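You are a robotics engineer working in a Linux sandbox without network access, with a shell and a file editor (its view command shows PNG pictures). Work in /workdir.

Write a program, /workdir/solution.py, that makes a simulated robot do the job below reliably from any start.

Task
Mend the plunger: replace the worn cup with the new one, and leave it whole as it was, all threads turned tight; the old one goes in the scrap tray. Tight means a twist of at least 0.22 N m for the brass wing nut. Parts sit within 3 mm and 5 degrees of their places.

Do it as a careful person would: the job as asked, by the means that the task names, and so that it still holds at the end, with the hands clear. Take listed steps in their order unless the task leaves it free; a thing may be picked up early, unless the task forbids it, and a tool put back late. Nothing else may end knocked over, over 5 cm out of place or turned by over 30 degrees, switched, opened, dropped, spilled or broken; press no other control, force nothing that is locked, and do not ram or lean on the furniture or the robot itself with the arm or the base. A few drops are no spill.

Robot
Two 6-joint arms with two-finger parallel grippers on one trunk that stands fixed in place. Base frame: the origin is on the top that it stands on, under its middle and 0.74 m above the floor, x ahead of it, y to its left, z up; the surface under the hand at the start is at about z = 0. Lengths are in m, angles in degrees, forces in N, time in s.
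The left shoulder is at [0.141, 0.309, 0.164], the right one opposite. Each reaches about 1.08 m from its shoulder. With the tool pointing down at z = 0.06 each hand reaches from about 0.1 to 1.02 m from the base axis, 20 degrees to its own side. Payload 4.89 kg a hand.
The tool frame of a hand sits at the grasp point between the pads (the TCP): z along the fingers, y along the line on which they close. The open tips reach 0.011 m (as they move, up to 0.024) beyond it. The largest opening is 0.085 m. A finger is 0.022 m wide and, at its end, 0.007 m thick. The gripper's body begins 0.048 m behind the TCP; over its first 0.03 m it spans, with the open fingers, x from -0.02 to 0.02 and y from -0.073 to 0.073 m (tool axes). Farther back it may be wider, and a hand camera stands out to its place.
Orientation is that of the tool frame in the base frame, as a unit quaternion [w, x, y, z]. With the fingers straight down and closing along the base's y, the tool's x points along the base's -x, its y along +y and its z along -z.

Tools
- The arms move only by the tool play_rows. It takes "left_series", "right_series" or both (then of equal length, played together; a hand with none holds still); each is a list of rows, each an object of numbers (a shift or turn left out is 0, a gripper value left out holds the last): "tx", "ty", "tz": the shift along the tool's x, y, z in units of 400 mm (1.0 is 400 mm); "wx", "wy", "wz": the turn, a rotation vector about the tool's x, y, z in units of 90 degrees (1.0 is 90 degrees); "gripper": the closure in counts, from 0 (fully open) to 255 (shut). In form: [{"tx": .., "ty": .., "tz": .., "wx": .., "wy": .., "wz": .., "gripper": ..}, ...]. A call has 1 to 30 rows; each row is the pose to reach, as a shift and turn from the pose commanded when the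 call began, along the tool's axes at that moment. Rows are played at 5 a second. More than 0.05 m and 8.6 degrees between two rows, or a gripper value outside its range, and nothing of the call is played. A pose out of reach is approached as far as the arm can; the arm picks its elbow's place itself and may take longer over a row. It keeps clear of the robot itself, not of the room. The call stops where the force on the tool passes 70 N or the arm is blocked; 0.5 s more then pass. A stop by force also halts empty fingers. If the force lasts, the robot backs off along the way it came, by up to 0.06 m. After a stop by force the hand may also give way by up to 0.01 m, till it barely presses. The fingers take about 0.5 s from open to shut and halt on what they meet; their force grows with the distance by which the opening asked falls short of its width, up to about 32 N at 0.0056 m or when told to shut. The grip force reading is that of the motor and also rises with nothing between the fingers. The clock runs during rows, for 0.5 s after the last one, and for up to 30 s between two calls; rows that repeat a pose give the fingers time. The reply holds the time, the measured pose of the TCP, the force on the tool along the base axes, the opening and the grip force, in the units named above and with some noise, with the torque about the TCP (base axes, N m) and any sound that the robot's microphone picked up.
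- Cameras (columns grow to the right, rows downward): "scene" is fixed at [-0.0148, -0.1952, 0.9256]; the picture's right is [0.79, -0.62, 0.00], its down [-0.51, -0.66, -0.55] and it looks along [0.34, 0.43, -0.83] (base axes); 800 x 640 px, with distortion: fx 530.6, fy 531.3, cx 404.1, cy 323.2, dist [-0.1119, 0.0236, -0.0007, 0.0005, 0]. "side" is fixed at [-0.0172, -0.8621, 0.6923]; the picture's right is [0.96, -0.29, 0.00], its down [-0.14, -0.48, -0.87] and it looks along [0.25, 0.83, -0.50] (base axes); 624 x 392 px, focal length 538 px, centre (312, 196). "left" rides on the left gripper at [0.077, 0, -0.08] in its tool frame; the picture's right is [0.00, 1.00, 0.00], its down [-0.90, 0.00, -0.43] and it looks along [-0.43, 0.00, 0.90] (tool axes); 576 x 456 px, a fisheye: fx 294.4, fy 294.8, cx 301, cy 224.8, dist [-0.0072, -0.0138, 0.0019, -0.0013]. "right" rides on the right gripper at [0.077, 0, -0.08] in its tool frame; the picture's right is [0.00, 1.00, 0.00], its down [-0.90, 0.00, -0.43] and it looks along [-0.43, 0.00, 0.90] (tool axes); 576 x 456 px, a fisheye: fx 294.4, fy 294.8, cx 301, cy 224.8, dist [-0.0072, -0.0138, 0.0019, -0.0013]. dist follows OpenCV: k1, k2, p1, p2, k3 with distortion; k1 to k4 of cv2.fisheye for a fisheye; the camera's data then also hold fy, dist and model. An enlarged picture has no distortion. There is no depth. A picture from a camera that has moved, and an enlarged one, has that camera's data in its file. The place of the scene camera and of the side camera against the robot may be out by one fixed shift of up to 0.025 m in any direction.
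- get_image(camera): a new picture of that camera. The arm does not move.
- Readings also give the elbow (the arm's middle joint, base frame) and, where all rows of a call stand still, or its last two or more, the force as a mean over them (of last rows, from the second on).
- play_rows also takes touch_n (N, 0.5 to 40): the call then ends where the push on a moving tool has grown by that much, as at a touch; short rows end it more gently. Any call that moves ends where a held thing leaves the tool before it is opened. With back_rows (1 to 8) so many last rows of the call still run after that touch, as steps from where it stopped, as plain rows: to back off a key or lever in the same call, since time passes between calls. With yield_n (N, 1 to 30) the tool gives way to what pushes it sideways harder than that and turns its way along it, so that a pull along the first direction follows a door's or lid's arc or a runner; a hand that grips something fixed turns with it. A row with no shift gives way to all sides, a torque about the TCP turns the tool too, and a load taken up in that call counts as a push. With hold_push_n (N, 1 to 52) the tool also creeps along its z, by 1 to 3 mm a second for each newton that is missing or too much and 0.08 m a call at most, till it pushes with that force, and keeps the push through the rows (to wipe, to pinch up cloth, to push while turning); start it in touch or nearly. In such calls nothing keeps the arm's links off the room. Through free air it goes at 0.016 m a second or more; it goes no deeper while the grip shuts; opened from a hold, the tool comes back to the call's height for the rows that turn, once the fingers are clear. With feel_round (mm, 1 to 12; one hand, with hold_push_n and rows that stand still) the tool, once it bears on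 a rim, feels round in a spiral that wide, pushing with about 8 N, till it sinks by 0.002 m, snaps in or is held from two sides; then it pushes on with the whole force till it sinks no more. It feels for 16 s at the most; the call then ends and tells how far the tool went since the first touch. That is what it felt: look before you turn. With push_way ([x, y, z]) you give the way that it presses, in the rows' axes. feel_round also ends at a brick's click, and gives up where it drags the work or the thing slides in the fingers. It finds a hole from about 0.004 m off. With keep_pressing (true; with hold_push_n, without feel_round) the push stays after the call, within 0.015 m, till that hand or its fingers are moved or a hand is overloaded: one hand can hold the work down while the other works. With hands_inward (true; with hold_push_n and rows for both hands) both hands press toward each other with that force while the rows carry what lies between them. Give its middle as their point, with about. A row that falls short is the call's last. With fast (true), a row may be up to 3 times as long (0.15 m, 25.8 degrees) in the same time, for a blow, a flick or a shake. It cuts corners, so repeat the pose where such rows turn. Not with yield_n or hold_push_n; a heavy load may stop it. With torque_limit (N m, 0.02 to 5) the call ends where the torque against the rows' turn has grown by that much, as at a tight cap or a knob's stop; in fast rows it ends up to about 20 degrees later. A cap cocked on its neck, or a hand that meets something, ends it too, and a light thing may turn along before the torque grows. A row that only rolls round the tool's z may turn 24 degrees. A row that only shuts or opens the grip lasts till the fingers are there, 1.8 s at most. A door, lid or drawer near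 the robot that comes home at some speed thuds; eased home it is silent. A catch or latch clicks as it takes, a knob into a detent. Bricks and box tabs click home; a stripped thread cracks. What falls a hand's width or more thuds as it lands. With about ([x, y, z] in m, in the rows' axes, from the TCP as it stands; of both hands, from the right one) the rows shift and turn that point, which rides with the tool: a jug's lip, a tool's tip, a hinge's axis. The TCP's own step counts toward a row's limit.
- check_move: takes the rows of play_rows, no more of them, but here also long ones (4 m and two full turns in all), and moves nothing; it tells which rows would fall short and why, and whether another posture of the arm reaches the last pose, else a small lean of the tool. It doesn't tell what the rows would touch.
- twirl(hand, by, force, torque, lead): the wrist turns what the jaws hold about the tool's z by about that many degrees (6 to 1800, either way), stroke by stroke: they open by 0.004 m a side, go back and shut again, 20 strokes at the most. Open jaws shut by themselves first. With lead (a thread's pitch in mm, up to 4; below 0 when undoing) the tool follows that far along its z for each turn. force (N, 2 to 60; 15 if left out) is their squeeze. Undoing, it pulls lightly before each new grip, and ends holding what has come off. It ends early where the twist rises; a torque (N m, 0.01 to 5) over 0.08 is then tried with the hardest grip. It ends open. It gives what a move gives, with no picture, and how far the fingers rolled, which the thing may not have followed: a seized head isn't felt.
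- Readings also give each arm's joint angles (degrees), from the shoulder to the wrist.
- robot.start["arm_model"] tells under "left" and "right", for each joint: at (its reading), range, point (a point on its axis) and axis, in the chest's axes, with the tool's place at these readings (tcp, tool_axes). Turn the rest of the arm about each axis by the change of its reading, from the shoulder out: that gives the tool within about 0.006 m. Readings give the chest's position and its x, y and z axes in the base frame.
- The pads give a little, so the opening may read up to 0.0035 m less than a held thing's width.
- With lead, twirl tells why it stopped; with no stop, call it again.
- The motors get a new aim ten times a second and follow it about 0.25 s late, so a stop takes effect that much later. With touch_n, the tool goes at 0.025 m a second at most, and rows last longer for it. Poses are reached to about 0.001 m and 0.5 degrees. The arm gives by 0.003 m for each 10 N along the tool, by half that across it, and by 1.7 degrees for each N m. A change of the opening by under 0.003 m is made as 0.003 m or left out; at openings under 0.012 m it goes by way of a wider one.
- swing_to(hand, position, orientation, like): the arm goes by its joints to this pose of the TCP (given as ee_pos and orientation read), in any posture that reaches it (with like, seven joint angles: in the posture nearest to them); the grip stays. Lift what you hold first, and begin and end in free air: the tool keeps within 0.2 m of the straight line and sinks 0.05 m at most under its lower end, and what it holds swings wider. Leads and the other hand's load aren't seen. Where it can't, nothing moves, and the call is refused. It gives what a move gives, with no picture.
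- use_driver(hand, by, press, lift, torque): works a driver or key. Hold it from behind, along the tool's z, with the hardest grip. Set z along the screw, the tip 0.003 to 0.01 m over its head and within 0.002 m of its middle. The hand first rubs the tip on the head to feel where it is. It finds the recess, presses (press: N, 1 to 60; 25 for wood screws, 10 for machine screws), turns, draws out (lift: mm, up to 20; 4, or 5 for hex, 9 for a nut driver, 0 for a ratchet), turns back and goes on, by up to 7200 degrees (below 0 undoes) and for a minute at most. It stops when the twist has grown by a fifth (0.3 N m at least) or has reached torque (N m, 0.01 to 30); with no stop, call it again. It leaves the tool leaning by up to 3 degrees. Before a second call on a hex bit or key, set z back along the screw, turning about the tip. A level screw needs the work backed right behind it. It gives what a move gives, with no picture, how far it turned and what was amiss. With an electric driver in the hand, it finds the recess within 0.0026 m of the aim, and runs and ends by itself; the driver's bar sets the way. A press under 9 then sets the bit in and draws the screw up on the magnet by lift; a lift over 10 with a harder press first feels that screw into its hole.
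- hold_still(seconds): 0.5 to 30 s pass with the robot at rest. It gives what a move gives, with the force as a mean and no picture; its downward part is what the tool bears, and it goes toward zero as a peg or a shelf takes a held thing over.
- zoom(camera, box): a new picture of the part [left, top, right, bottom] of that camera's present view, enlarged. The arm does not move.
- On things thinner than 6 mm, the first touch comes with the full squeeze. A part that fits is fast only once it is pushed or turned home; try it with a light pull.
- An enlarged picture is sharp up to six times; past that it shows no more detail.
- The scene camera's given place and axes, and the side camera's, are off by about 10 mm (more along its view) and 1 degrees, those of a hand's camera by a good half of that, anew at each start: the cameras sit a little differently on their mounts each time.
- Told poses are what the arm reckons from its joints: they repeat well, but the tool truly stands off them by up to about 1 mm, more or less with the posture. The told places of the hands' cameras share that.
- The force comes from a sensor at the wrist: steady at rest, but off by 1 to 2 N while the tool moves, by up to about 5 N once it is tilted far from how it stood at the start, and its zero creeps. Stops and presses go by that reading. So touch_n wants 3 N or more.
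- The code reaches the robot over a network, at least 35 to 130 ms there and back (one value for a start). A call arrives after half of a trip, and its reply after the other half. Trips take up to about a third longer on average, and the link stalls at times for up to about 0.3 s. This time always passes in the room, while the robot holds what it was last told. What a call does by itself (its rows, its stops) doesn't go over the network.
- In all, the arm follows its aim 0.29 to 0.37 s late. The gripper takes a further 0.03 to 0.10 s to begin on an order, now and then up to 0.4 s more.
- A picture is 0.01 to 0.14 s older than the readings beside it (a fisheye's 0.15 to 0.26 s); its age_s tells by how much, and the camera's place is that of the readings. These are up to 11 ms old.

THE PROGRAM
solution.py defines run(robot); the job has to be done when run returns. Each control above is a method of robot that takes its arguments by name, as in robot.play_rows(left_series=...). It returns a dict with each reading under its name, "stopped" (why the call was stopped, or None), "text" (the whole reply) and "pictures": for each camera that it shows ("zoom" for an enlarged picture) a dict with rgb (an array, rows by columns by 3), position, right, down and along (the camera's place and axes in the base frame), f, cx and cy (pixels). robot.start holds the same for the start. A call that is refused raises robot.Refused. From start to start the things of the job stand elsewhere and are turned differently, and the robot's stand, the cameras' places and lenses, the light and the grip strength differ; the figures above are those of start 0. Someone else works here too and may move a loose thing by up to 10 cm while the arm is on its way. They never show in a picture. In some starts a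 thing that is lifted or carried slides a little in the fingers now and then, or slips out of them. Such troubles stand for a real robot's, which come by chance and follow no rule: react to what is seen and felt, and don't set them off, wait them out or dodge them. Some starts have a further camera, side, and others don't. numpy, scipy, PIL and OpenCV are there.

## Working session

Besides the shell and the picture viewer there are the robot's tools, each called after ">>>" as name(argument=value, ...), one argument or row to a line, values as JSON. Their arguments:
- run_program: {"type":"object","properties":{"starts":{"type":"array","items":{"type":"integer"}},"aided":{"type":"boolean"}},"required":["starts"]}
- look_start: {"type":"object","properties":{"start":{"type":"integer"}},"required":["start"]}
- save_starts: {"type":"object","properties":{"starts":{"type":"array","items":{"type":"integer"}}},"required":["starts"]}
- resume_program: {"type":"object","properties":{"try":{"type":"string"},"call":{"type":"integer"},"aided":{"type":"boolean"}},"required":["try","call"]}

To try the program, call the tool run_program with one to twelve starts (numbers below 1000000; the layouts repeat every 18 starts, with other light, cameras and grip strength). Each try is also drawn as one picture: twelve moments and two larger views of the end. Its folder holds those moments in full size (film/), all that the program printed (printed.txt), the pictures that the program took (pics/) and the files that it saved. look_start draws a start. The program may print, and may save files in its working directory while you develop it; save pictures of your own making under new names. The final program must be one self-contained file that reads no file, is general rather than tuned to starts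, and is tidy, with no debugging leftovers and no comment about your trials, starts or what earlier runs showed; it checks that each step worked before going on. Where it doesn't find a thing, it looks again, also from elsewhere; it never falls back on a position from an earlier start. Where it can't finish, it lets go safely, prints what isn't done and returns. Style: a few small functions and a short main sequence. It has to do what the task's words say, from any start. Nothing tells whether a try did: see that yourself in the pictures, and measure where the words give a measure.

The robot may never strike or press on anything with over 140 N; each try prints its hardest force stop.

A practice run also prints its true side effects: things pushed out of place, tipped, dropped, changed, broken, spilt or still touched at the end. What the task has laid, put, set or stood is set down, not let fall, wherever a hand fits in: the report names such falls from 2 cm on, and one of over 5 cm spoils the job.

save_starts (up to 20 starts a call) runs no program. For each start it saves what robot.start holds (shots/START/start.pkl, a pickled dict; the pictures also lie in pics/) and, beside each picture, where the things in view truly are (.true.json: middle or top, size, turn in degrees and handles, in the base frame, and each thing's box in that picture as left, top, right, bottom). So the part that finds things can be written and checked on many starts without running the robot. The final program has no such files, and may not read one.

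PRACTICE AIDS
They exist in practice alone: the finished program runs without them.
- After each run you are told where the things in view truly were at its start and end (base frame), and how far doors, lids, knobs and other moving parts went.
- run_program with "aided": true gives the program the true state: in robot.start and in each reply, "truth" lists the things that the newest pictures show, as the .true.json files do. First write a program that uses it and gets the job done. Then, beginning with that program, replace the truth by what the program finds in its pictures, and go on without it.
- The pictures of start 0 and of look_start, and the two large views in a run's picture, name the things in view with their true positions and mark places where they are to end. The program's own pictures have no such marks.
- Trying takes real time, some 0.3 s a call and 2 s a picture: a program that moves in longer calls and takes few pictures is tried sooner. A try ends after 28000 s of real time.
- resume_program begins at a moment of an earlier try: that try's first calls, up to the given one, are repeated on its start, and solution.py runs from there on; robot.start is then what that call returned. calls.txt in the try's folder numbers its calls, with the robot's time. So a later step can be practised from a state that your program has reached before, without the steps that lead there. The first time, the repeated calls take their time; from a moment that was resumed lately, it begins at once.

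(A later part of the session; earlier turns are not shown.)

```bash
cd /workdir && sed -n 520,1040p dev/core.py
```

```text
        things = np.vstack([self.low_things(part), self.leaflet - (0.02, 0, 0), *self.tried])
        room = cKDTree(things[:, :2]).query(spots[:, :2])[0]
        for middle, radius in (((0, 0), 0.1), (self.idle_arm.base, 0.13), (self.tray, 0.07)):
            room = np.minimum(room, apart(spots, middle) - radius)
        remote = 0.15 * apart(spots, self.stem) + 0.3 * np.maximum(0.13 - spots[:, 0], 0)
        return [spots[k] for k in np.argsort(remote - np.minimum(room, wanted)) if room[k] > 0.04]

    def tray_spots(self, part):
        """Places in the tray with room for the part, its middle first."""
        spots = self.tray + np.vstack([np.zeros(3), circle(0.015, 0, 8), circle(0.03, 0, 8)])
        return [spot for spot in spots if self.beyond_rim(spot) < -part.radius - 0.008]

    def views(self, place=None):
        """Wide views: from straight above a place, then from one lookout after the other."""
        if place is not None:
            poses = [np.array([*(place - 0.075 * tool_axes(yaw)[:, 0])[:2], TRAVEL + 0.02, yaw, 0])
                     for yaw in YAWS[::2]]
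            if self.go_to_best(poses, WORN_CUP) is not None:
                yield self.eye.wide()
        for pose in LOOKOUTS:
            if self.travel(pose):
                yield self.eye.wide()

    def patches(self, view, colour, z, areas, *where):
        """Blobs of a fitting area, but for drawings on the leaflet and, low down, the plunger."""
        plunger = [self.column(radius) for radius in (0.006, 0.02) if z < 0.1]
        known = cKDTree(np.vstack([self.leaflet, *plunger]))
        depths = np.linspace(0, view.place[2] / (view.place[2] - z), 100)[:, None]
        return [blob for blob in view.blobs(colour, z, *where) if areas[0] < blob.area < areas[1]
                and known.query(view.place + depths * (blob.middle - view.place))[0].min() > 0.009]

    def plungers(self, view):
        """Middles of brass nuts that stand over a blue stand."""
        nuts = [blob.middle for blob in self.patches(view, "brass", STEM_TOP, (0.0005, 0.002))]
        return [nut for nut in nuts
                if view.shows("blue", nut * FLAT + circle(0.035, 0.012)[None]).mean() > 0.25]

    def find_tray(self, views):
        """Take the tray's place from the first of some views that shows it whole."""
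        for view in views:
            for blob in self.patches(view, "red", TRAY_RIM * 0.8, (0.008, 0.025)):
                box = cv2.minAreaRect(np.float32(blob.points[:, :2]))
                if np.abs(np.sort(box[1]) - TRAY_SIZE).max() < 0.015:
                    corners = np.column_stack([cv2.boxPoints(box), [TRAY_RIM] * 4])
                    self.tray_rim = np.vstack(np.linspace(corners, np.roll(corners, 1, axis=0), 16))
                    self.tray = np.array([*box[0], TRAY_FLOOR])
                    return
        raise Setback("the scrap tray is not to be seen")

    def beyond_rim(self, places):
        """How far places are outside the tray; below 0 they are in it."""
        walls = ConvexHull(self.tray_rim[:, :2]).equations
        return (places[..., :2] @ walls[:, :2].T + walls[:, 2]).max(-1)

    def on_stem(self, part):
        """The part's foot if it is the top one on the stem; None after looks from two sides."""
        arm = self.arm
        arm.rise()
        away = apart(arm.pose, self.stem) > 0.03 or arm.pose[2] > TRAVEL + 0.03 or arm.pose[4]
        for turn in (0, 60):
            if turn or away:
                yaws = YAWS[np.abs(YAWS - arm.pose[3]) >= turn]
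                self.approach([np.array([*self.stem[:2], TRAVEL, yaw, 0]) for yaw in yaws], part)
            foot = self.eye.locate(part, self.stem + UP * (part.seat + 0.006), reach=0.006)
            if foot is not None and apart(foot, self.stem) < 0.006:
                return foot
        return None

    def perched(self, part):
        """Whether the part is caught askew on the stem."""
        return any(apart(blob.middle, self.stem) < 0.025 and blob.area > 0.6 * part.width ** 2
                   for view in islice(self.views(self.stem), 1)
                   for blob in self.sightings(view, part, part.perch))

    def standing(self, part, guess):
        """The part's foot if it stands upright on the table, in the tray or on the stand."""
        foot = self.eye.locate(part, guess * FLAT + UP * 0.003)
        highest = 0.03 if apart(guess, self.stem) < 0.07 else 0.008
        if foot is None or not -0.008 < foot[2] < highest:
            return None
        self.lying[part] = foot
        return foot

    def sightings(self, view, part, z):
        """Blobs that could be the part. The red ring is looked for outside the red tray."""
        blobs = self.patches(view, part.colour, z, (0.0003, 0.005),
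                             lambda places: part is not RING or self.beyond_rim(places) > 0.008)
        return [blob for blob in blobs if apart(blob.points, blob.middle).max() < 0.045]

    def guesses(self, view, part, last):
        """Places where the view shows the part's colour, those near its last place first."""
        taken = [(foot, other.radius + 0.003) for other, foot in self.lying.items()]
        places = [blob.middle * FLAT for blob in self.sightings(view, part, part.height / 2)]
        places = [place for place in places
                  if all(apart(place, middle) > radius for middle, radius in [*taken, MAST])]
        return sorted(places, key=lambda place: apart(place, last))[:4]

    def on_table(self, part, last):
        """Look from here, then from elsewhere. The part's foot, or None if it lies tumbled."""
        self.lying.pop(part, None)
        strays = []
        for view in chain([self.eye.wide()], self.views(last)):
            for guess in self.guesses(view, part, last):
                if self.standing(part, guess) is not None:
                    return self.lying[part]
                if apart(guess, last) < 0.28:
                    strays.append(guess)
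        if not strays:
            raise Setback(f"the {part.name} is not to be seen")
        support = [count_at(stray, strays) - count_at(stray, self.tried) for stray in strays]
        self.lying[part] = strays[np.argmax(support)]
        return None

    def look_round(self, fallen):
        """A part that falls may knock things aside: see anew where they stand."""
        if fallen is not RING:  # it could pass for a piece of the tray
            self.find_tray(self.views(self.tray))
        for part, last in list(self.lying.items()):
            self.on_table(part, last)

    def find(self, part):
        """The part's foot, on the stem or on the table; None if it is perched or tumbled."""
        last = self.lying.get(part, self.arm.position)
        if part not in self.lying:
            foot = self.on_stem(part)
            if foot is not None or self.perched(part):
                return foot
            self.look_round(part)
        return self.on_table(part, last)

    def attitude(self, part):
        """The middle of a tumbled or perched part, and the heading from its foot to its top."""
        last = self.lying.get(part, self.stem)
        z = TUMBLED_MIDDLE if part in self.lying else part.perch
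        for view in self.views(last):
            for blob in self.sightings(view, part, z):
                whole = apart(blob.points, blob.middle).max() < part.radius + 0.007
                if whole and apart(blob.middle, last) < 0.035:
                    return blob.middle, top_heading(view, part, blob.middle)
        self.tried.append(last)
        raise Setback(f"the {part.name} cannot be made out")


def calibrate(bench, foot):
    """Look at the nut from all round and from two heights, to learn the camera's mount."""
    eye, sights = bench.eye, []
    for z, yaw in ((0.22, 180), (0.22, 270), (0.22, 360), (0.16, 360), (0.16, 250), (0.16, 140)):
        if bench.travel([*foot[:2], z, yaw, 0]):
            reach, depth = (0.018, 0.027) if len(sights) < 2 else (0.005, 0.006)
            seen = eye.locate(NUT_ON_STEM, foot, reach, depth)
            if seen is not None:
                sights.append((eye.view.picture, (seen - eye.view.place) @ eye.view.axes))
                eye.mount, foot = solve_mount(sights)
    if len(sights) < 4:
        raise Setback("the wing nut cannot be made out")
    bench.stem, bench.arm.most_x = foot * FLAT, foot[0] + ROOM_BEHIND


# ----------------------------------------------------------------------------- handling parts

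def open_gap(part):
    return 2 * part.radius + 0.018


def grip_pose(part, foot, yaw, lean):
    """The pose whose fingertips close on the part."""
    reach = np.interp(part.width, [0.032, 0.050, 0.057], [0.0234, 0.0208, 0.0193])
    tips = foot + UP * (part.tips + 0.011 * abs(np.sin(np.radians(lean))))
    return np.array([*(tips - reach * tool_axes(yaw, lean)[:, 2]), yaw, lean])


def carrying(arm, foot, yaw, lean=None):
    """The pose that puts the held part's foot at a place; another lean tips the part over."""
    lean = arm.pose[4] if lean is None else lean
    return np.array([*(foot + UP * arm.hang - tool_axes(yaw, lean) @ arm.load), yaw, lean])


def fingertips(arm):
    return arm.position + [(0, side * arm.gap / 2, 0.015) for side in (1, -1)] @ arm.axes.T


def yaws_like(*yaws):
    """The yaws in the wrist's range at which the jaws close the same ways as at these."""
    alike = [yaw % 180 + half for yaw in yaws for half in (0, 180, 360)]
    return [yaw for yaw in alike if YAWS[0] - 10 < yaw < YAWS[-1] + 10]


def nut_yaws(bench, foot):
    """Yaws at which the jaws meet flats of the nut that has just been looked at."""
    wings = wing_heading(bench.eye.view, foot)
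    return yaws_like(wings + WING_ASKEW, wings - WING_ASKEW)


def close_on(arm, part):
    least = max(part.width - 0.006, part.shut + 0.001)
    if arm.grip(part.shut) or not least < arm.gap < part.width + 0.003:
        raise Setback(f"the fingers did not close on the {part.name}")


def grasp(bench, part, foot, yaws, leans=(0,)):
    """Go down round the part, looking again above it and beside it, and shut the fingers."""
    arm = bench.arm
    arm.grip(open_gap(part))
    poses = [grip_pose(part, foot, yaw, lean) for yaw in yaws for lean in leans]
    pose = bench.approach(poses, part, above=0.045)
    for _ in range(2):
        seen = bench.eye.locate(part, foot, depth=0.006)
        if seen is not None:
            foot = seen
        elif part in bench.lying:  # on the stem it may be in shadow, but cannot have moved
            raise Setback(f"the {part.name} is not where it was")
        if arm.feel(grip_pose(part, foot, *pose[3:])[:3] - arm.position):
            raise Setback(f"a finger met something at the {part.name}", fingertips(arm))
    close_on(arm, part)
    arm.foot = foot


def draw_off(arm, part, height):
    if arm.feel(UP * height, 15):
        raise Setback(f"the {part.name} did not come off the stem")


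def set_down(bench, spots=None, lean=None):
    """Set the held part down on the first of these spots, or of the free ones, that is in reach."""
    arm, part = bench.arm, bench.arm.held
    spots = spots or bench.free_spots(part)
    choices = ([carrying(arm, spot, yaw, lean) for yaw in YAWS] for spot in spots)
    if all(bench.go_to_best(poses, part, above=0.04) is None for poses in choices):
        raise Setback(f"there is no place in reach for the {part.name}")
    if not arm.feel(UP * -0.065, 3) or arm.foot[2] > 0.016 + 0.003 * len(bench.tried):
        bench.tried.append(arm.foot)
        raise Setback(f"the {part.name} found no table under it", fingertips(arm))
    bench.lying[part] = arm.foot * FLAT
    arm.release(open_gap(part))
    arm.rise()


def reach_for_awkward(bench, part, middle, top):
    """Go above a grip on a part that lies badly. Returns it, and the lean for setting it down.

    In the open it is a grip that can raise the part's top; between other things, any grip.
    """
    def grip(yaw, lean):
        return np.array([*(middle - 0.008 * tool_axes(yaw, lean)[:, 2]), yaw, lean])

    if apart(bench.low_things(part), middle).min() > part.radius + 0.005:
        tippings = TIPPINGS[::-1] if part is NUT else TIPPINGS  # leaning tips miss a low wing
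        for (lean, last_lean), yaw in product(tippings, yaws_like(top)):
            raises_top = (last_lean - lean) * np.cos(np.radians(yaw - top)) > 0
            if raises_top and bench.go_to_best([grip(yaw, lean)], part, above=0.06) is not None:
                return grip(yaw, lean), last_lean
    return bench.approach([grip(*turn) for turn in product(YAWS, LEANS)], part, above=0.06), None


def rearrange(bench, part):
    """Set a part that lies badly down in the open, tipped over by up to a quarter turn."""
    arm, (middle, top) = bench.arm, bench.attitude(part)
    bench.tried.append(middle)
    arm.grip(open_gap(part))
    pose, last_lean = reach_for_awkward(bench, part, middle, top)
    arm.feel(UP * -0.075)
    tips = fingertips(arm)
    if arm.position[2] > pose[2] + 0.012:
        raise Setback(f"a finger met something at the {part.name}", tips)
    arm.shift(UP * 0.0055)  # the tips move forward as they shut
    if np.ptp(np.sign(bench.beyond_rim(np.linspace(*tips)))):  # they would pinch the tray's wall
        arm.rise(TRAY_RIM + 0.026)
    if arm.grip(0) or arm.gap < (0.005 if part in bench.lying else 0.02):
        raise Setback(f"the fingers did not close on the {part.name}", tips)
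    arm.foot, arm.hang = middle, part.radius
    if bench.lying.pop(part, None) is None:
        draw_off(arm, part, 0.02)
    arm.held = part
    set_down(bench, bench.free_spots(part, 0.11), last_lean)


def find_upright(bench, part):
    """The part's foot. It is rearranged first if it lies tumbled or has twice escaped the grip."""
    for _ in range(6):
        foot = bench.find(part)
        if foot is not None and count_at(foot, bench.tried) < 2:
            return foot
        rearrange(bench, part)
    raise Setback(f"the {part.name} will not stand upright")


def take(bench, part):
    """Get the part into the hand, from the stem or from the table, and lift it."""
    arm, foot = bench.arm, find_upright(bench, part)
    if part in bench.lying:
        bench.tried.append(foot)
        grasp(bench, part, foot, nut_yaws(bench, foot) if part is NUT else YAWS, LEANS)
        del bench.lying[part], bench.tried[-1]
    elif part is NUT:
        unscrew(bench)
    else:
        grasp(bench, part, foot, YAWS)
        draw_off(arm, part, STEM_TOP + 0.004 - foot[2])
    arm.held = part
    arm.rise()


def hold_over_stem(bench, yaws):
    """Bring the held part over the stem, going by how it is seen to sit in the fingers."""
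    arm, part = bench.arm, bench.arm.held
    poses = [carrying(arm, bench.stem + UP * part.seat, yaw) for yaw in yaws]
    bench.approach(poses, part, above=STEM_TOP + 0.02 - part.seat)
    foot = bench.eye.locate(HELD_RING if part is RING else part, arm.foot)
    if foot is None:
        raise Setback(f"the {part.name} sits askew in the fingers")
    arm.foot = foot
    arm.shift(bench.stem + UP * (STEM_TOP + 0.008) - foot)


# --------------------------------------------------------------------------------- the thread

def grasp_nut(bench, way):
    """Grip the nut on the stem, with room in the wrist for half a turn (way 1 undoes it)."""
    foot = bench.on_stem(NUT)
    if foot is None:
        raise Setback("the wing nut is not on the stem")
    ideal = bench.arm.pose[3] + bench.arm.joints[6] - 90 * way
    offsets = [(yaw - ideal + 90) % 180 - 90 for yaw in nut_yaws(bench, foot)]
    grasp(bench, NUT, foot, [ideal + min(offsets, key=abs)])


def regrip(arm, way):
    arm.grip(open_gap(NUT))
    arm.roll(-180 * way)
    close_on(arm, NUT)


def thread_holds(arm):
    """Pull lightly on the nut and see whether it stays."""
    pose, height = arm.pose, arm.position[2]
    arm.shift(UP * (height + 0.0035 - pose[2]))
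    if arm.position[2] > height + 0.0012:
        return False
    arm.move(pose)
    return True


def unscrew(bench):
    """Undo the nut by half turns, until it comes off in the fingers."""
    arm = bench.arm
    grasp_nut(bench, 1)
    for half_turns in range(20):
        if arm.foot[2] > STEM_TOP - 0.006 and not thread_holds(arm):
            return
        if half_turns:
            regrip(arm, 1)
        if arm.roll(180, PITCH):
            raise Setback("the wing nut does not turn")
    raise Setback("the wing nut does not come off")


def start_thread(bench):
    """Set the nut on the stem and give it a first half turn."""
    arm = bench.arm
    take(bench, NUT)
    if arm.pose[4]:
        raise Setback("the wing nut has to be gripped anew, from straight above")
    hold_over_stem(bench, [330, 315, 345, 300])
    if arm.feel(UP * -0.012, 3) and arm.foot[2] > STEM_TOP + 0.003:
        raise Setback("the wing nut missed the stem")
    arm.shift(UP * -0.0015)
    arm.roll(-180, 2 * PITCH, 12, torque_limit=0.15)
    if not thread_holds(arm):
        raise Setback("the thread did not take")
    arm.release(open_gap(NUT))


def run_down(bench):
    """Turn the nut down by half turns until it bears."""
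    arm = bench.arm
    grasp_nut(bench, -1)
    for _ in range(20):
        near = arm.foot[2] < NUT.seat + 0.0025
        if arm.roll(-180, PITCH, 6 if near else 22.5, torque_limit=0.15):
            arm.grip(open_gap(NUT))
            return
        regrip(arm, -1)
    raise Setback("the wing nut does not come to bear")


# ---------------------------------------------------------------------------------- the steps

def park_idle_arm(bench):
    """Swing the left arm round its base, out of the right arm's way."""
    arm = bench.idle_arm
    arm.rise(0.45)
    heading = heading_of(arm.pose[:2] - arm.base)
    swing = np.linspace([heading, apart(arm.pose, arm.base)], [115, 0.42], 29)[1:]
    arm.play_poses([np.array([*(arm.base + radius * tool_axes(angle)[:2, 0]), arm.pose[2],
                              arm.pose[3] + angle - heading, 0]) for angle, radius in swing], 30)
    if arm.position[1] < arm.base[1] + 0.2:
        raise Setback("the left arm is still in the way")


def survey(bench):
    """Find the leaflet and the plunger, calibrate the camera on it, then find tray and new cup."""
    bench.stem, views, nuts = None, [], []
    for view in bench.views():
        views.append(view)
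        if len(views) >= 3:
            bench.leaflet = find_leaflet(views)
            nuts = [nut for seen in views for nut in bench.plungers(seen)]
            if nuts and len(bench.leaflet):
                break
    if not nuts:
        raise Setback("the plunger is not to be seen")
    calibrate(bench, np.median(nuts, axis=0) * FLAT + UP * NUT.seat)
    views = [View(view.picture, bench.eye.mount, view.grey) for view in views]
    bench.leaflet = find_leaflet(views)
    blue = np.vstack([blob.points for view in views for blob in view.blobs("blue", 0.012)])
    bench.stand = blue[apart(blue, bench.stem) < 0.08][::10]
    bench.find_tray(chain(views, bench.views()))
    bench.arm.rise()
    if bench.on_table(NEW_CUP, bench.stem) is None:
        raise Setback("the new cup cannot be made out")


def lay_aside(bench, part):
    take(bench, part)
    set_down(bench)


def scrap(bench, part):
    take(bench, part)
    bench.find_tray(bench.views(bench.tray))
    set_down(bench, bench.tray_spots(part))
    bench.on_table(part, bench.lying[part])
    bench.find_tray(bench.views(bench.tray))
    if bench.beyond_rim(bench.lying[part]) > -0.01:
        raise Setback(f"the {part.name} is not in the tray")


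def put_on(bench, part):
    """Slide the part down the stem to its seat."""
    arm = bench.arm
    take(bench, part)
    hold_over_stem(bench, YAWS)
    arm.feel(UP * (part.seat - 0.004 - arm.foot[2]), 7)
    if arm.foot[2] > part.seat + 0.004:
        raise Setback(f"the {part.name} did not go down the stem")
    arm.release(open_gap(part))
    foot = bench.on_stem(part)
    if foot is None or abs(foot[2] - part.seat) > 0.003:
        raise Setback(f"the {part.name} is not on its seat")


def screw_on(bench):
    """Start the nut, unless it is well on its thread, and turn it down; undo it if it jams."""
    foot = None if NUT in bench.lying else bench.on_stem(NUT)
    if foot is None or foot[2] > STEM_TOP - 0.006:
        start_thread(bench)
    run_down(bench)
    foot = bench.on_stem(NUT)
    if foot is None or foot[2] > NUT.seat + 0.0025:
        take(bench, NUT)
        raise Setback("the wing nut did not go all the way down")


def tighten(bench):
    """Turn the nut on in small steps until two readings in a row show it tight."""
    arm = bench.arm
    grasp_nut(bench, -1)
    arm.grip(open_gap(NUT))
    zero, twists = arm.torque[2], [0]
    close_on(arm, NUT)
    while min(twists[-2:]) < TIGHT:
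        if len(twists) > 90:
            raise Setback("the wing nut does not get tight")
        arm.roll(-1 if twists[-1] > 0.1 else -2)
        twists.append(arm.torque[2] - zero)
    arm.grip(open_gap(NUT))


def free_hand(bench):
    """Set down what the hand holds, or just open it, and raise it."""
    if bench.arm.held:
        set_down(bench)
    elif bench.arm.gap < 0.06:
        bench.arm.grip(open_gap(WORN_CUP))
    bench.arm.rise()


def persist(bench, aim, step, *details):
    """Do a step; after a setback begin it anew. Returns whether it got done."""
    bench.met, bench.tried = NOTHING, []
    for _ in range(12):
        try:
            free_hand(bench)
            step(bench, *details)
            return True
        except (Setback, bench.arm.robot.Refused) as trouble:
            print(f"{aim}: {trouble}")
            bench.met = getattr(trouble, "met", NOTHING)
    print(f"Not done: {aim}, and what comes after it.")
    return False


STEPS = [("parking the left arm", park_idle_arm),
         ("finding the things", survey),
         *((f"taking off the {part.name}", lay_aside, part) for part in (NUT, RING, FOLLOWER)),
         ("scrapping the worn cup", scrap, WORN_CUP),
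         *((f"putting on the {part.name}", put_on, part) for part in (NEW_CUP, FOLLOWER, RING)),
         ("screwing on the wing nut", screw_on),
         ("tightening the wing nut", tighten)]


def run(robot):
    bench = Bench(robot)
    if all(persist(bench, *step) for step in STEPS):
        print("The plunger is mended.")
    persist(bench, "clearing the hand", Bench.travel, LOOKOUTS[1])
```

>>> run_program(
  starts=[500,501,502,503,504,505,506,507,508,509,510,511],
  aided=false,
)

```text
start 500: the program ran to its end; ended at 519 s after 382 calls; force stops 0; side effects: none; picture: runs/036_start500/film.png
truly, at the start (base frame, m): new cup middle [0.33, 0.238, 0.009], turned -148.0 degrees; brass follower middle [0.27, 0.1, 0.084], turned -90.0 degrees; red valve ring middle [0.27, 0.1, 0.104], turned -90.0 degrees; brass wing nut middle [0.27, 0.1, 0.123], turned -90.0 degrees; worn cup middle [0.27, 0.1, 0.075], turned -90.0 degrees; scrap top [0.26, -0.115, 0.004], turned -90.0 degrees; leaflet middle [0.546, 0.142, 0.133], turned -76.0 degrees
truly, at the end (base frame, m): new cup middle [0.271, 0.1, 0.075], turned -148.0 degrees; brass follower middle [0.27, 0.1, 0.084], turned -90.0 degrees; red valve ring middle [0.27, 0.1, 0.104], turned -135.0 degrees; brass wing nut middle [0.27, 0.1, 0.123], turned 125.0 degrees; worn cup middle [0.26, -0.115, 0.013], turned -76.0 degrees; scrap top [0.26, -0.115, 0.004], turned -90.0 degrees; scrap tray middle [0.26, -0.115, 0.015], turned -90.0 degrees; leaflet middle [0.546, 0.142, 0.133], turned -76.0 degrees
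The plunger is mended.

start 501: the program ran to its end; ended at 542 s after 409 calls; force stops 0; side effects: none; picture: runs/036_start501/film.png
truly, at the start (base frame, m): new cup middle [0.167, 0.272, 0.009], turned -75.0 degrees; brass follower middle [0.22, 0.15, 0.084], turned -90.0 degrees; red valve ring middle [0.22, 0.15, 0.104], turned -90.0 degrees; brass wing nut middle [0.22, 0.15, 0.123], turned -90.0 degrees; worn cup middle [0.22, 0.15, 0.075], turned -90.0 degrees; scrap top [0.21, -0.065, 0.004], turned -90.0 degrees; scrap tray middle [0.21, -0.065, 0.015], turned -90.0 degrees; leaflet middle [0.514, 0.328, 0.133], turned -84.0 degrees
truly, at the end (base frame, m): new cup middle [0.22, 0.15, 0.075], turned -75.0 degrees; brass follower middle [0.22, 0.15, 0.084], turned -60.0 degrees; red valve ring middle [0.219, 0.15, 0.104], turned -120.0 degrees; brass wing nut middle [0.22, 0.15, 0.123], turned 112.0 degrees; worn cup middle [0.213, -0.065, 0.013], turned -58.0 degrees; scrap top [0.21, -0.065, 0.004], turned -90.0 degrees; scrap tray middle [0.21, -0.065, 0.015], turned -90.0 degrees
screwing on the wing nut: the wing nut slipped out of the fingers
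The plunger is mended.

start 502: the program ran to its end; ended at 490 s after 371 calls; force stops 0; side effects: none; picture: runs/036_start502/film.png
truly, at the start (base frame, m): new cup middle [0.219, 0.1, 0.009], turned -143.0 degrees; brass follower middle [0.12, 0.05, 0.084], turned -90.0 degrees; red valve ring middle [0.12, 0.05, 0.104], turned -90.0 degrees; brass wing nut middle [0.12, 0.05, 0.123], turned -90.0 degrees; worn cup middle [0.12, 0.05, 0.075], turned -90.0 degrees; scrap top [0.11, -0.165, 0.004], turned -90.0 degrees; leaflet middle [0.421, 0.037, 0.133], turned -98.0 degrees
truly, at the end (base frame, m): new cup middle [0.119, 0.051, 0.074], turned -143.0 degrees; brass follower middle [0.121, 0.05, 0.084], turned -90.0 degrees; red valve ring middle [0.12, 0.051, 0.104], turned -120.0 degrees; brass wing nut middle [0.12, 0.05, 0.123], turned 79.0 degrees; worn cup middle [0.11, -0.165, 0.013], turned 0.0 degrees; scrap top [0.11, -0.165, 0.004], turned -90.0 degrees; leaflet middle [0.421, 0.037, 0.133], turned -98.0 degrees; scrap tray middle [0.11, -0.165, 0.015], turned -90.0 degrees
The plunger is mended.

start 503: the program ran to its end; ended at 584 s after 427 calls; force stops 0; side effects: none; picture: runs/036_start503/film.png
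truly, at the start (base frame, m): new cup middle [-0.003, 0.175, 0.009], turned 93.0 degrees; brass follower middle [0.12, 0.05, 0.084], turned -90.0 degrees; red valve ring middle [0.12, 0.05, 0.104], turned -90.0 degrees; brass wing nut middle [0.12, 0.05, 0.123], turned -90.0 degrees; worn cup middle [0.12, 0.05, 0.075], turned -90.0 degrees; scrap top [0.11, -0.165, 0.004], turned -90.0 degrees; leaflet middle [0.399, 0.055, 0.133], turned -92.0 degrees
truly, at the end (base frame, m): new cup middle [0.12, 0.05, 0.074], turned 93.0 degrees; brass follower middle [0.12, 0.05, 0.084], turned -36.0 degrees; red valve ring middle [0.121, 0.05, 0.104], turned -75.0 degrees; brass wing nut middle [0.12, 0.05, 0.123], turned 80.0 degrees; worn cup middle [0.112, -0.166, 0.013], turned -90.0 degrees; scrap top [0.11, -0.165, 0.004], turned -90.0 degrees; leaflet middle [0.399, 0.055, 0.133], turned -92.0 degrees; scrap tray middle [0.11, -0.165, 0.015], turned -90.0 degrees
screwing on the wing nut: the wing nut slipped out of the fingers
screwing on the wing nut: the wing nut has to be gripped anew, from straight above
The plunger is mended.

start 504: the program ran to its end; ended at 511 s after 373 calls; force stops 0; side effects: none; picture: runs/036_start504/film.png
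truly, at the start (base frame, m): new cup middle [0.36, 0.194, 0.009], turned 0.0 degrees; brass follower middle [0.27, 0.15, 0.084], turned -90.0 degrees; red valve ring middle [0.27, 0.15, 0.104], turned -90.0 degrees; brass wing nut middle [0.27, 0.15, 0.123], turned -90.0 degrees; worn cup middle [0.27, 0.15, 0.075], turned -90.0 degrees; scrap top [0.26, -0.065, 0.004], turned -90.0 degrees; leaflet middle [0.565, 0.336, 0.133], turned -82.0 degrees; scrap tray middle [0.26, -0.065, 0.015], turned -90.0 degrees
truly, at the end (base frame, m): new cup middle [0.27, 0.151, 0.075], turned -4.0 degrees; brass follower middle [0.27, 0.15, 0.084], turned -75.0 degrees; red valve ring middle [0.27, 0.15, 0.104], turned -90.0 degrees; brass wing nut middle [0.27, 0.15, 0.123], turned 85.0 degrees; worn cup middle [0.261, -0.066, 0.013], turned -135.0 degrees; scrap top [0.26, -0.065, 0.004], turned -90.0 degrees; scrap tray middle [0.26, -0.065, 0.015], turned -90.0 degrees
putting on the new cup: the new cup is not where it was
The plunger is mended.

start 505: the program ran to its end; ended at 529 s after 370 calls; force stops 0; side effects: none; picture: runs/036_start505/film.png
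truly, at the start (base frame, m): new cup middle [0.134, 0.266, 0.009], turned -151.0 degrees; brass follower middle [0.17, 0.15, 0.084], turned -90.0 degrees; red valve ring middle [0.17, 0.15, 0.104], turned -90.0 degrees; brass wing nut middle [0.17, 0.15, 0.123], turned -90.0 degrees; worn cup middle [0.17, 0.15, 0.075], turned -90.0 degrees; scrap top [0.16, -0.065, 0.004], turned -90.0 degrees; leaflet middle [0.407, 0.396, 0.133], turned -109.0 degrees
truly, at the end (base frame, m): new cup middle [0.17, 0.149, 0.075], turned -152.0 degrees; brass follower middle [0.171, 0.15, 0.084], turned -180.0 degrees; red valve ring middle [0.17, 0.15, 0.104], turned -90.0 degrees; brass wing nut middle [0.17, 0.15, 0.123], turned 128.0 degrees; worn cup middle [0.159, -0.065, 0.013], turned -103.0 degrees; scrap top [0.16, -0.065, 0.004], turned -90.0 degrees; scrap tray middle [0.16, -0.065, 0.015], turned -90.0 degrees
The plunger is mended.

start 506: the program ran to its end; ended at 524 s after 383 calls; force stops 0; side effects: none; picture: runs/036_start506/film.png
truly, at the start (base frame, m): new cup middle [0.196, 0.28, 0.009], turned -12.0 degrees; brass follower middle [0.22, 0.15, 0.084], turned -90.0 degrees; red valve ring middle [0.22, 0.15, 0.104], turned -90.0 degrees; brass wing nut middle [0.22, 0.15, 0.123], turned -90.0 degrees; worn cup middle [0.22, 0.15, 0.075], turned -90.0 degrees; scrap top [0.21, -0.065, 0.004], turned -90.0 degrees; leaflet middle [0.516, 0.178, 0.133], turned -103.0 degrees; scrap tray middle [0.21, -0.065, 0.015], turned -90.0 degrees
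truly, at the end (base frame, m): new cup middle [0.221, 0.15, 0.075], turned -12.0 degrees; brass follower middle [0.22, 0.151, 0.084], turned 134.0 degrees; red valve ring middle [0.22, 0.15, 0.104], turned -90.0 degrees; brass wing nut middle [0.22, 0.15, 0.123], turned 128.0 degrees; worn cup middle [0.209, -0.065, 0.013], turned -121.0 degrees; scrap top [0.21, -0.065, 0.004], turned -90.0 degrees; scrap tray middle [0.21, -0.065, 0.015], turned -90.0 degrees; leaflet middle [0.516, 0.178, 0.133], turned -103.0 degrees
putting on the follower: the follower is not where it was
The plunger is mended.

start 507: the program ran to its end; ended at 531 s after 391 calls; force stops 0; side effects: none; picture: runs/036_start507/film.png
truly, at the start (base frame, m): new cup middle [0.198, 0.303, 0.009], turned 95.0 degrees; brass follower middle [0.27, 0.05, 0.084], turned -90.0 degrees; red valve ring middle [0.27, 0.05, 0.104], turned -90.0 degrees; brass wing nut middle [0.27, 0.05, 0.123], turned -90.0 degrees; worn cup middle [0.27, 0.05, 0.075], turned -90.0 degrees; scrap top [0.26, -0.165, 0.004], turned -90.0 degrees; leaflet middle [0.51, 0.286, 0.133], turned -84.0 degrees
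truly, at the end (base frame, m): new cup middle [0.271, 0.05, 0.075], turned 94.0 degrees; brass follower middle [0.269, 0.05, 0.084], turned -90.0 degrees; red valve ring middle [0.27, 0.05, 0.104], turned -105.0 degrees; brass wing nut middle [0.27, 0.05, 0.123], turned 128.0 degrees; worn cup middle [0.262, -0.166, 0.013], turned -104.0 degrees; scrap top [0.26, -0.165, 0.004], turned -90.0 degrees; scrap tray middle [0.26, -0.165, 0.015], turned -90.0 degrees
The plunger is mended.

start 508: the program ran to its end; ended at 502 s after 466 calls; force stops 0; side effects: none; picture: runs/036_start508/film.png
truly, at the start (base frame, m): new cup middle [-0.002, 0.111, 0.009], turned 153.0 degrees; brass follower middle [0.12, 0.05, 0.084], turned -90.0 degrees; red valve ring middle [0.12, 0.05, 0.104], turned -90.0 degrees; brass wing nut middle [0.12, 0.05, 0.123], turned -90.0 degrees; worn cup middle [0.12, 0.05, 0.075], turned -90.0 degrees; scrap top [0.11, -0.165, 0.004], turned -90.0 degrees; leaflet middle [0.39, 0.192, 0.133], turned -108.0 degrees
truly, at the end (base frame, m): new cup middle [0.12, 0.05, 0.075], turned 153.0 degrees; brass follower middle [0.12, 0.05, 0.084], turned -76.0 degrees; red valve ring middle [0.121, 0.05, 0.104], turned -150.0 degrees; brass wing nut middle [0.12, 0.05, 0.123], turned 83.0 degrees; worn cup middle [0.112, -0.164, 0.013], turned 0.0 degrees; scrap top [0.11, -0.165, 0.004], turned -90.0 degrees; leaflet middle [0.39, 0.192, 0.133], turned -108.0 degrees; scrap tray middle [0.11, -0.165, 0.015], turned -90.0 degrees
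The plunger is mended.

start 509: the program ran to its end; ended at 508 s after 370 calls; force stops 0; side effects: none; picture: runs/036_start509/film.png
truly, at the start (base frame, m): new cup middle [0.232, 0.116, 0.009], turned -163.0 degrees; brass follower middle [0.12, 0.05, 0.084], turned -90.0 degrees; red valve ring middle [0.12, 0.05, 0.104], turned -90.0 degrees; brass wing nut middle [0.12, 0.05, 0.123], turned -90.0 degrees; worn cup middle [0.12, 0.05, 0.075], turned -90.0 degrees; scrap top [0.11, -0.165, 0.004], turned -90.0 degrees; leaflet middle [0.385, 0.15, 0.133], turned -88.0 degrees
truly, at the end (base frame, m): new cup middle [0.12, 0.051, 0.075], turned -163.0 degrees; brass follower middle [0.12, 0.05, 0.084], turned -60.0 degrees; red valve ring middle [0.12, 0.05, 0.104], turned -75.0 degrees; brass wing nut middle [0.12, 0.05, 0.123], turned 83.0 degrees; worn cup middle [0.11, -0.165, 0.013], turned -78.0 degrees; scrap top [0.11, -0.165, 0.004], turned -90.0 degrees; leaflet middle [0.385, 0.15, 0.133], turned -88.0 degrees; scrap tray middle [0.11, -0.165, 0.015], turned -90.0 degrees
The plunger is mended.

start 510: the program ran to its end; ended at 494 s after 384 calls; force stops 0; side effects: none; picture: runs/036_start510/film.png
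truly, at the start (base frame, m): new cup middle [0.122, 0.29, 0.009], turned -164.0 degrees; brass follower middle [0.12, 0.1, 0.084], turned -90.0 degrees; red valve ring middle [0.12, 0.1, 0.104], turned -90.0 degrees; brass wing nut middle [0.12, 0.1, 0.123], turned -90.0 degrees; worn cup middle [0.12, 0.1, 0.075], turned -90.0 degrees; scrap top [0.11, -0.115, 0.004], turned -90.0 degrees; leaflet middle [0.375, 0.175, 0.133], turned -81.0 degrees
truly, at the end (base frame, m): new cup middle [0.12, 0.101, 0.075], turned -164.0 degrees; brass follower middle [0.12, 0.1, 0.084], turned -120.0 degrees; red valve ring middle [0.12, 0.099, 0.104], turned -75.0 degrees; brass wing nut middle [0.12, 0.1, 0.123], turned 82.0 degrees; worn cup middle [0.11, -0.115, 0.013], turned -167.0 degrees; scrap top [0.11, -0.115, 0.004], turned -90.0 degrees; leaflet middle [0.375, 0.175, 0.133], turned -81.0 degrees; scrap tray middle [0.11, -0.115, 0.015], turned -90.0 degrees
The plunger is mended.

start 511: the program ran to its end; ended at 505 s after 367 calls; force stops 0; side effects: none; picture: runs/036_start511/film.png
truly, at the start (base frame, m): new cup middle [0.258, 0.237, 0.009], turned -10.0 degrees; brass follower middle [0.17, 0.15, 0.084], turned -90.0 degrees; red valve ring middle [0.17, 0.15, 0.104], turned -90.0 degrees; brass wing nut middle [0.17, 0.15, 0.123], turned -90.0 degrees; worn cup middle [0.17, 0.15, 0.075], turned -90.0 degrees; scrap top [0.16, -0.065, 0.004], turned -90.0 degrees; leaflet middle [0.444, 0.357, 0.133], turned -79.0 degrees; scrap tray middle [0.16, -0.065, 0.015], turned -90.0 degrees
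truly, at the end (base frame, m): new cup middle [0.169, 0.151, 0.075], turned -9.0 degrees; brass follower middle [0.17, 0.15, 0.084], turned -90.0 degrees; red valve ring middle [0.17, 0.15, 0.104], turned -90.0 degrees; brass wing nut middle [0.17, 0.15, 0.123], turned 97.0 degrees; worn cup middle [0.162, -0.064, 0.013], turned -45.0 degrees; scrap top [0.16, -0.065, 0.004], turned -90.0 degrees; scrap tray middle [0.16, -0.065, 0.015], turned -90.0 degrees
The plunger is mended.
```

View /workdir/runs/036_start503/film.png

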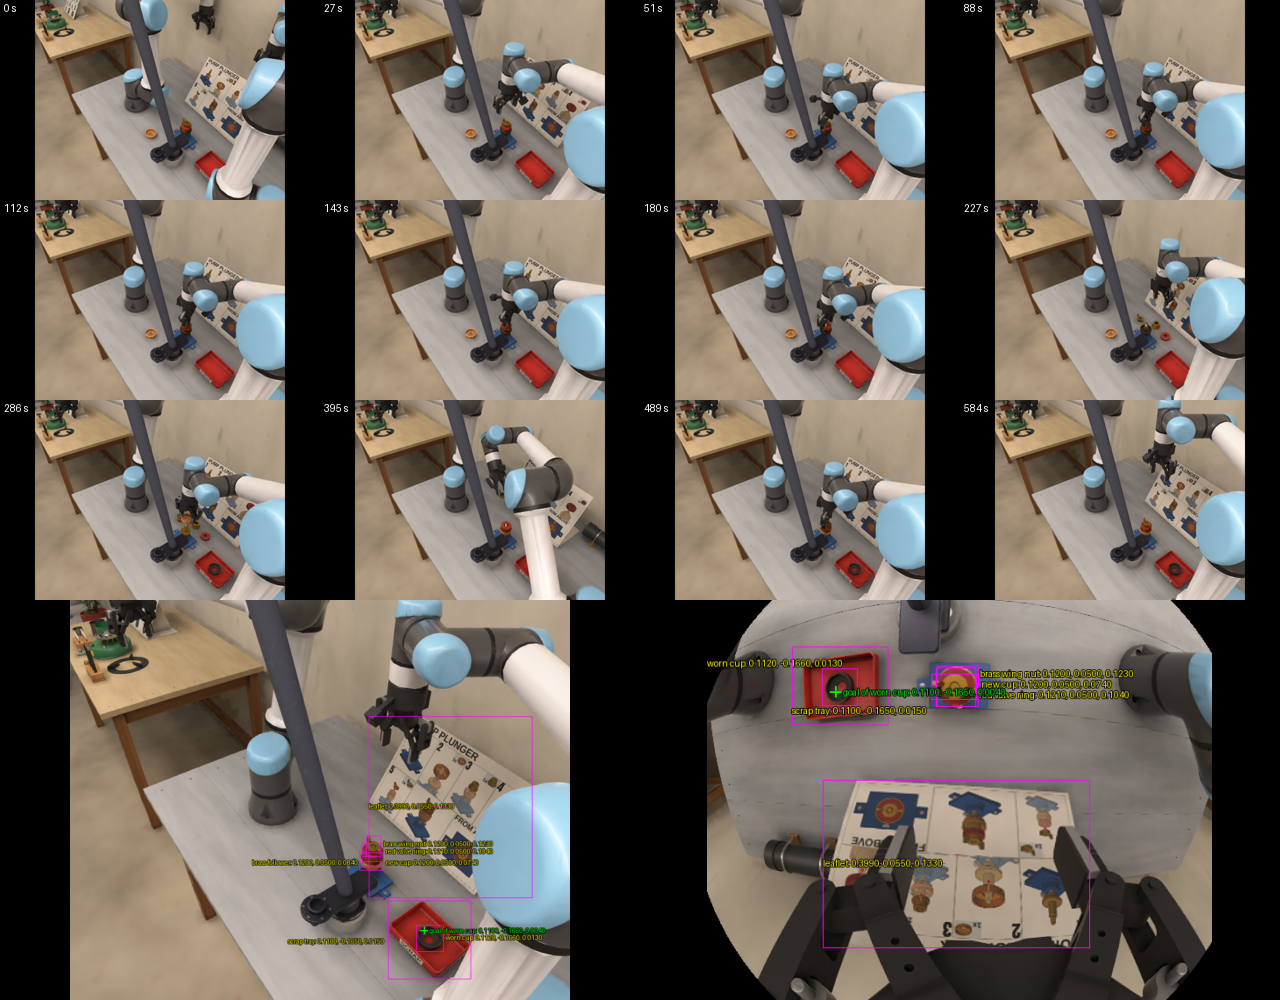

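```bash
cd /workdir && cmp solution.py dev/core.py && echo same && ls runs/036_start503 && tail -n 14 runs/036_start503/calls.txt | cut -c1-260; for d in runs/036_*; do echo "== $d: $(cat $d/printed.txt | tr '\n' '|')"; done
```

```text
same
calls.txt
film
film.png
pics
printed.txt
solution.py
414 568.2 s play_rows
415 569.2 s play_rows
416 570.1 s play_rows
417 571.1 s play_rows
418 572.1 s play_rows
419 573.2 s play_rows
420 574.2 s play_rows
421 575.1 s play_rows
422 577.4 s play_rows
423 578.9 s play_rows
424 579.0 s check_move
425 581.0 s play_rows
426 582.5 s play_rows
427 584.3 s play_rows
== runs/036_start500: The plunger is mended.|
== runs/036_start501: screwing on the wing nut: the wing nut slipped out of the fingers|The plunger is mended.|
== runs/036_start502: The plunger is mended.|
== runs/036_start503: screwing on the wing nut: the wing nut slipped out of the fingers|screwing on the wing nut: the wing nut has to be gripped anew, from straight above|The plunger is mended.|
== runs/036_start504: putting on the new cup: the new cup is not where it was|The plunger is mended.|
== runs/036_start505: The plunger is mended.|
== runs/036_start506: putting on the follower: the follower is not where it was|The plunger is mended.|
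== runs/036_start507: The plunger is mended.|
== runs/036_start508: The plunger is mended.|
== runs/036_start509: The plunger is mended.|
== runs/036_start510: The plunger is mended.|
== runs/036_start511: The plunger is mended.|
```

```bash
cd /workdir && for b in $(ls runs | cut -d_ -f1 | sort -u); do n=$(ls -d runs/${b}_* | wc -l); ok=$(grep -l "is mended" runs/${b}_*/printed.txt 2>/dev/null | wc -l); bad=$(grep -l "Not done" runs/${b}_*/printed.txt 2>/dev/null | cut -d/ -f2 | tr '\n' ' '); echo "$b n=$n mended=$ok first=$(ls -d runs/${b}_* | head -1 | cut -d/ -f2) notdone: $bad"; done
```

```text
002 n=1 mended=0 first=002_start8 notdone: 
003 n=1 mended=0 first=003_start4 notdone: 
004 n=1 mended=0 first=004_start8 notdone: 
005 n=1 mended=0 first=005_start8 notdone: 
006 n=1 mended=0 first=006_start8 notdone: 
007 n=12 mended=0 first=007_start19 notdone: 
008 n=1 mended=0 first=008_start40 notdone: 
009 n=1 mended=0 first=009_start4 notdone: 
010 n=6 mended=5 first=010_start100 notdone: 010_start103 
011 n=1 mended=0 first=011_start100 notdone: 
012 n=12 mended=11 first=012_start106 notdone: 012_start107 
013 n=4 mended=1 first=013_start118 notdone: 013_start118 013_start125 
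014 n=12 mended=11 first=014_start126 notdone: 014_start132 
015 n=1 mended=1 first=015_start132 notdone: 
016 n=1 mended=1 first=016_start132 notdone: 
017 n=8 mended=3 first=017_start130 notdone: 017_start130 017_start132 017_start139 017_start140 017_start141 
018 n=10 mended=6 first=018_start130 notdone: 018_start130 018_start141 018_start145 018_start146 
019 n=10 mended=8 first=019_start130 notdone: 019_start145 019_start146 
020 n=12 mended=10 first=020_start130 notdone: 020_start145 020_start152 
021 n=2 mended=1 first=021_start145 notdone: 021_start145 
022 n=6 mended=2 first=022_start161 notdone: 022_start161 022_start163 022_start165 022_start166 
023 n=12 mended=11 first=023_start200 notdone: 023_start203 
024 n=10 mended=3 first=024_start161 notdone: 024_start161 024_start163 024_start166 024_start167 024_start168 024_start169 024_start170 
025 n=1 mended=0 first=025_start170 notdone: 
026 n=1 mended=0 first=026_start170 notdone: 
027 n=7 mended=5 first=027_start161 notdone: 027_start161 027_start170 
028 n=1 mended=0 first=028_start161 notdone: 028_start161 
029 n=12 mended=12 first=029_start300 notdone: 
030 n=12 mended=12 first=030_start312 notdone: 
031 n=12 mended=12 first=031_start324 notdone: 
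032 n=12 mended=12 first=032_start400 notdone: 
033 n=12 mended=11 first=033_start412 notdone: 033_start414 
034 n=5 mended=4 first=034_start414 notdone: 034_start419 
035 n=12 mended=12 first=035_start414 notdone: 
036 n=12 mended=12 first=036_start500 notdone: 
```

```bash
cd /workdir && for d in runs/034_*; do echo "== $d"; cut -c1-160 $d/printed.txt | head -20; done; echo; diff runs/034_start419/solution.py runs/035_start414/solution.py | head -120
```

```text
== runs/034_start414
[203] SWAPPED wing nut 0
[306] swapping: the follower did not come off the stem
[335] swapping: the follower found no table under it
[348] swapping: the follower found no table under it
[389] SWAPPED follower 0
[517] The plunger is mended.
== runs/034_start417
[214] SWAPPED wing nut 0
[290] swapping: the wing nut is not where it was
[345] SWAPPED follower 0
[468] The plunger is mended.
== runs/034_start419
[196] SWAPPED wing nut 0
[302] swapping: the follower did not come off the stem
[322] swapping: there is no place in reach for the follower
[345] swapping: the follower slipped out of the fingers
[366] swapping: the follower is not where it was
[382] swapping: there is no place in reach for the follower
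[407] swapping: there is no place in reach for the follower
[428] swapping: there is no place in reach for the follower
[448] swapping: there is no place in reach for the follower
[469] swapping: there is no place in reach for the follower
[492] swapping: there is no place in reach for the follower
[514] swapping: there is no place in reach for the follower
[535] swapping: there is no place in reach for the follower
[535] Not done: swapping, and what comes after it.
== runs/034_start421
[197] SWAPPED wing nut 0
[319] swapping: the follower found no table under it
[353] swapping: the follower slipped out of the fingers
[398] swapping: the follower found no table under it
[445] SWAPPED follower 0
[576] The plunger is mended.
== runs/034_start422
[215] SWAPPED wing nut 0
[341] swapping: the follower found no table under it
[396] SWAPPED follower 0
[529] The plunger is mended.

1106,1124d1105
< 
< def _swap(bench,faller,other,lean):
<     arm=bench.arm
<     if 'old' not in _S or _S['who'] is not faller: _S['old']=bench.lying[other].copy(); _S['who']=faller; _S['moved']=False
<     old=_S['old']
<     if not _S['moved']:
<         take(bench,other)
<         set_down(bench,[s for s in bench.free_spots(other) if apart(s,old)>0.075]); _S['moved']=True
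<     take(bench,faller)
<     set_down(bench,[old*FLAT+[0.008,0.008,0]],lean)
<     bench.lying[other]=old; del bench.lying[faller]
<     bench.eye.wide(); t=_truth(faller.name); print('SWAPPED',faller.name,t and t['tilt'])
< _S2=[]
< for st in STEPS:
<     if st[1] is lay_aside and st[2] is NUT: _S2.append(("swapping",_swap,NUT,NEW_CUP,None))
<     if st[1] is lay_aside and st[2] is FOLLOWER: _S2.append(("swapping",_swap,FOLLOWER,NUT,55))
<     _S2.append(st)
<     if st[1] is put_on and st[2] is FOLLOWER: break
< STEPS[:]=_S2
```

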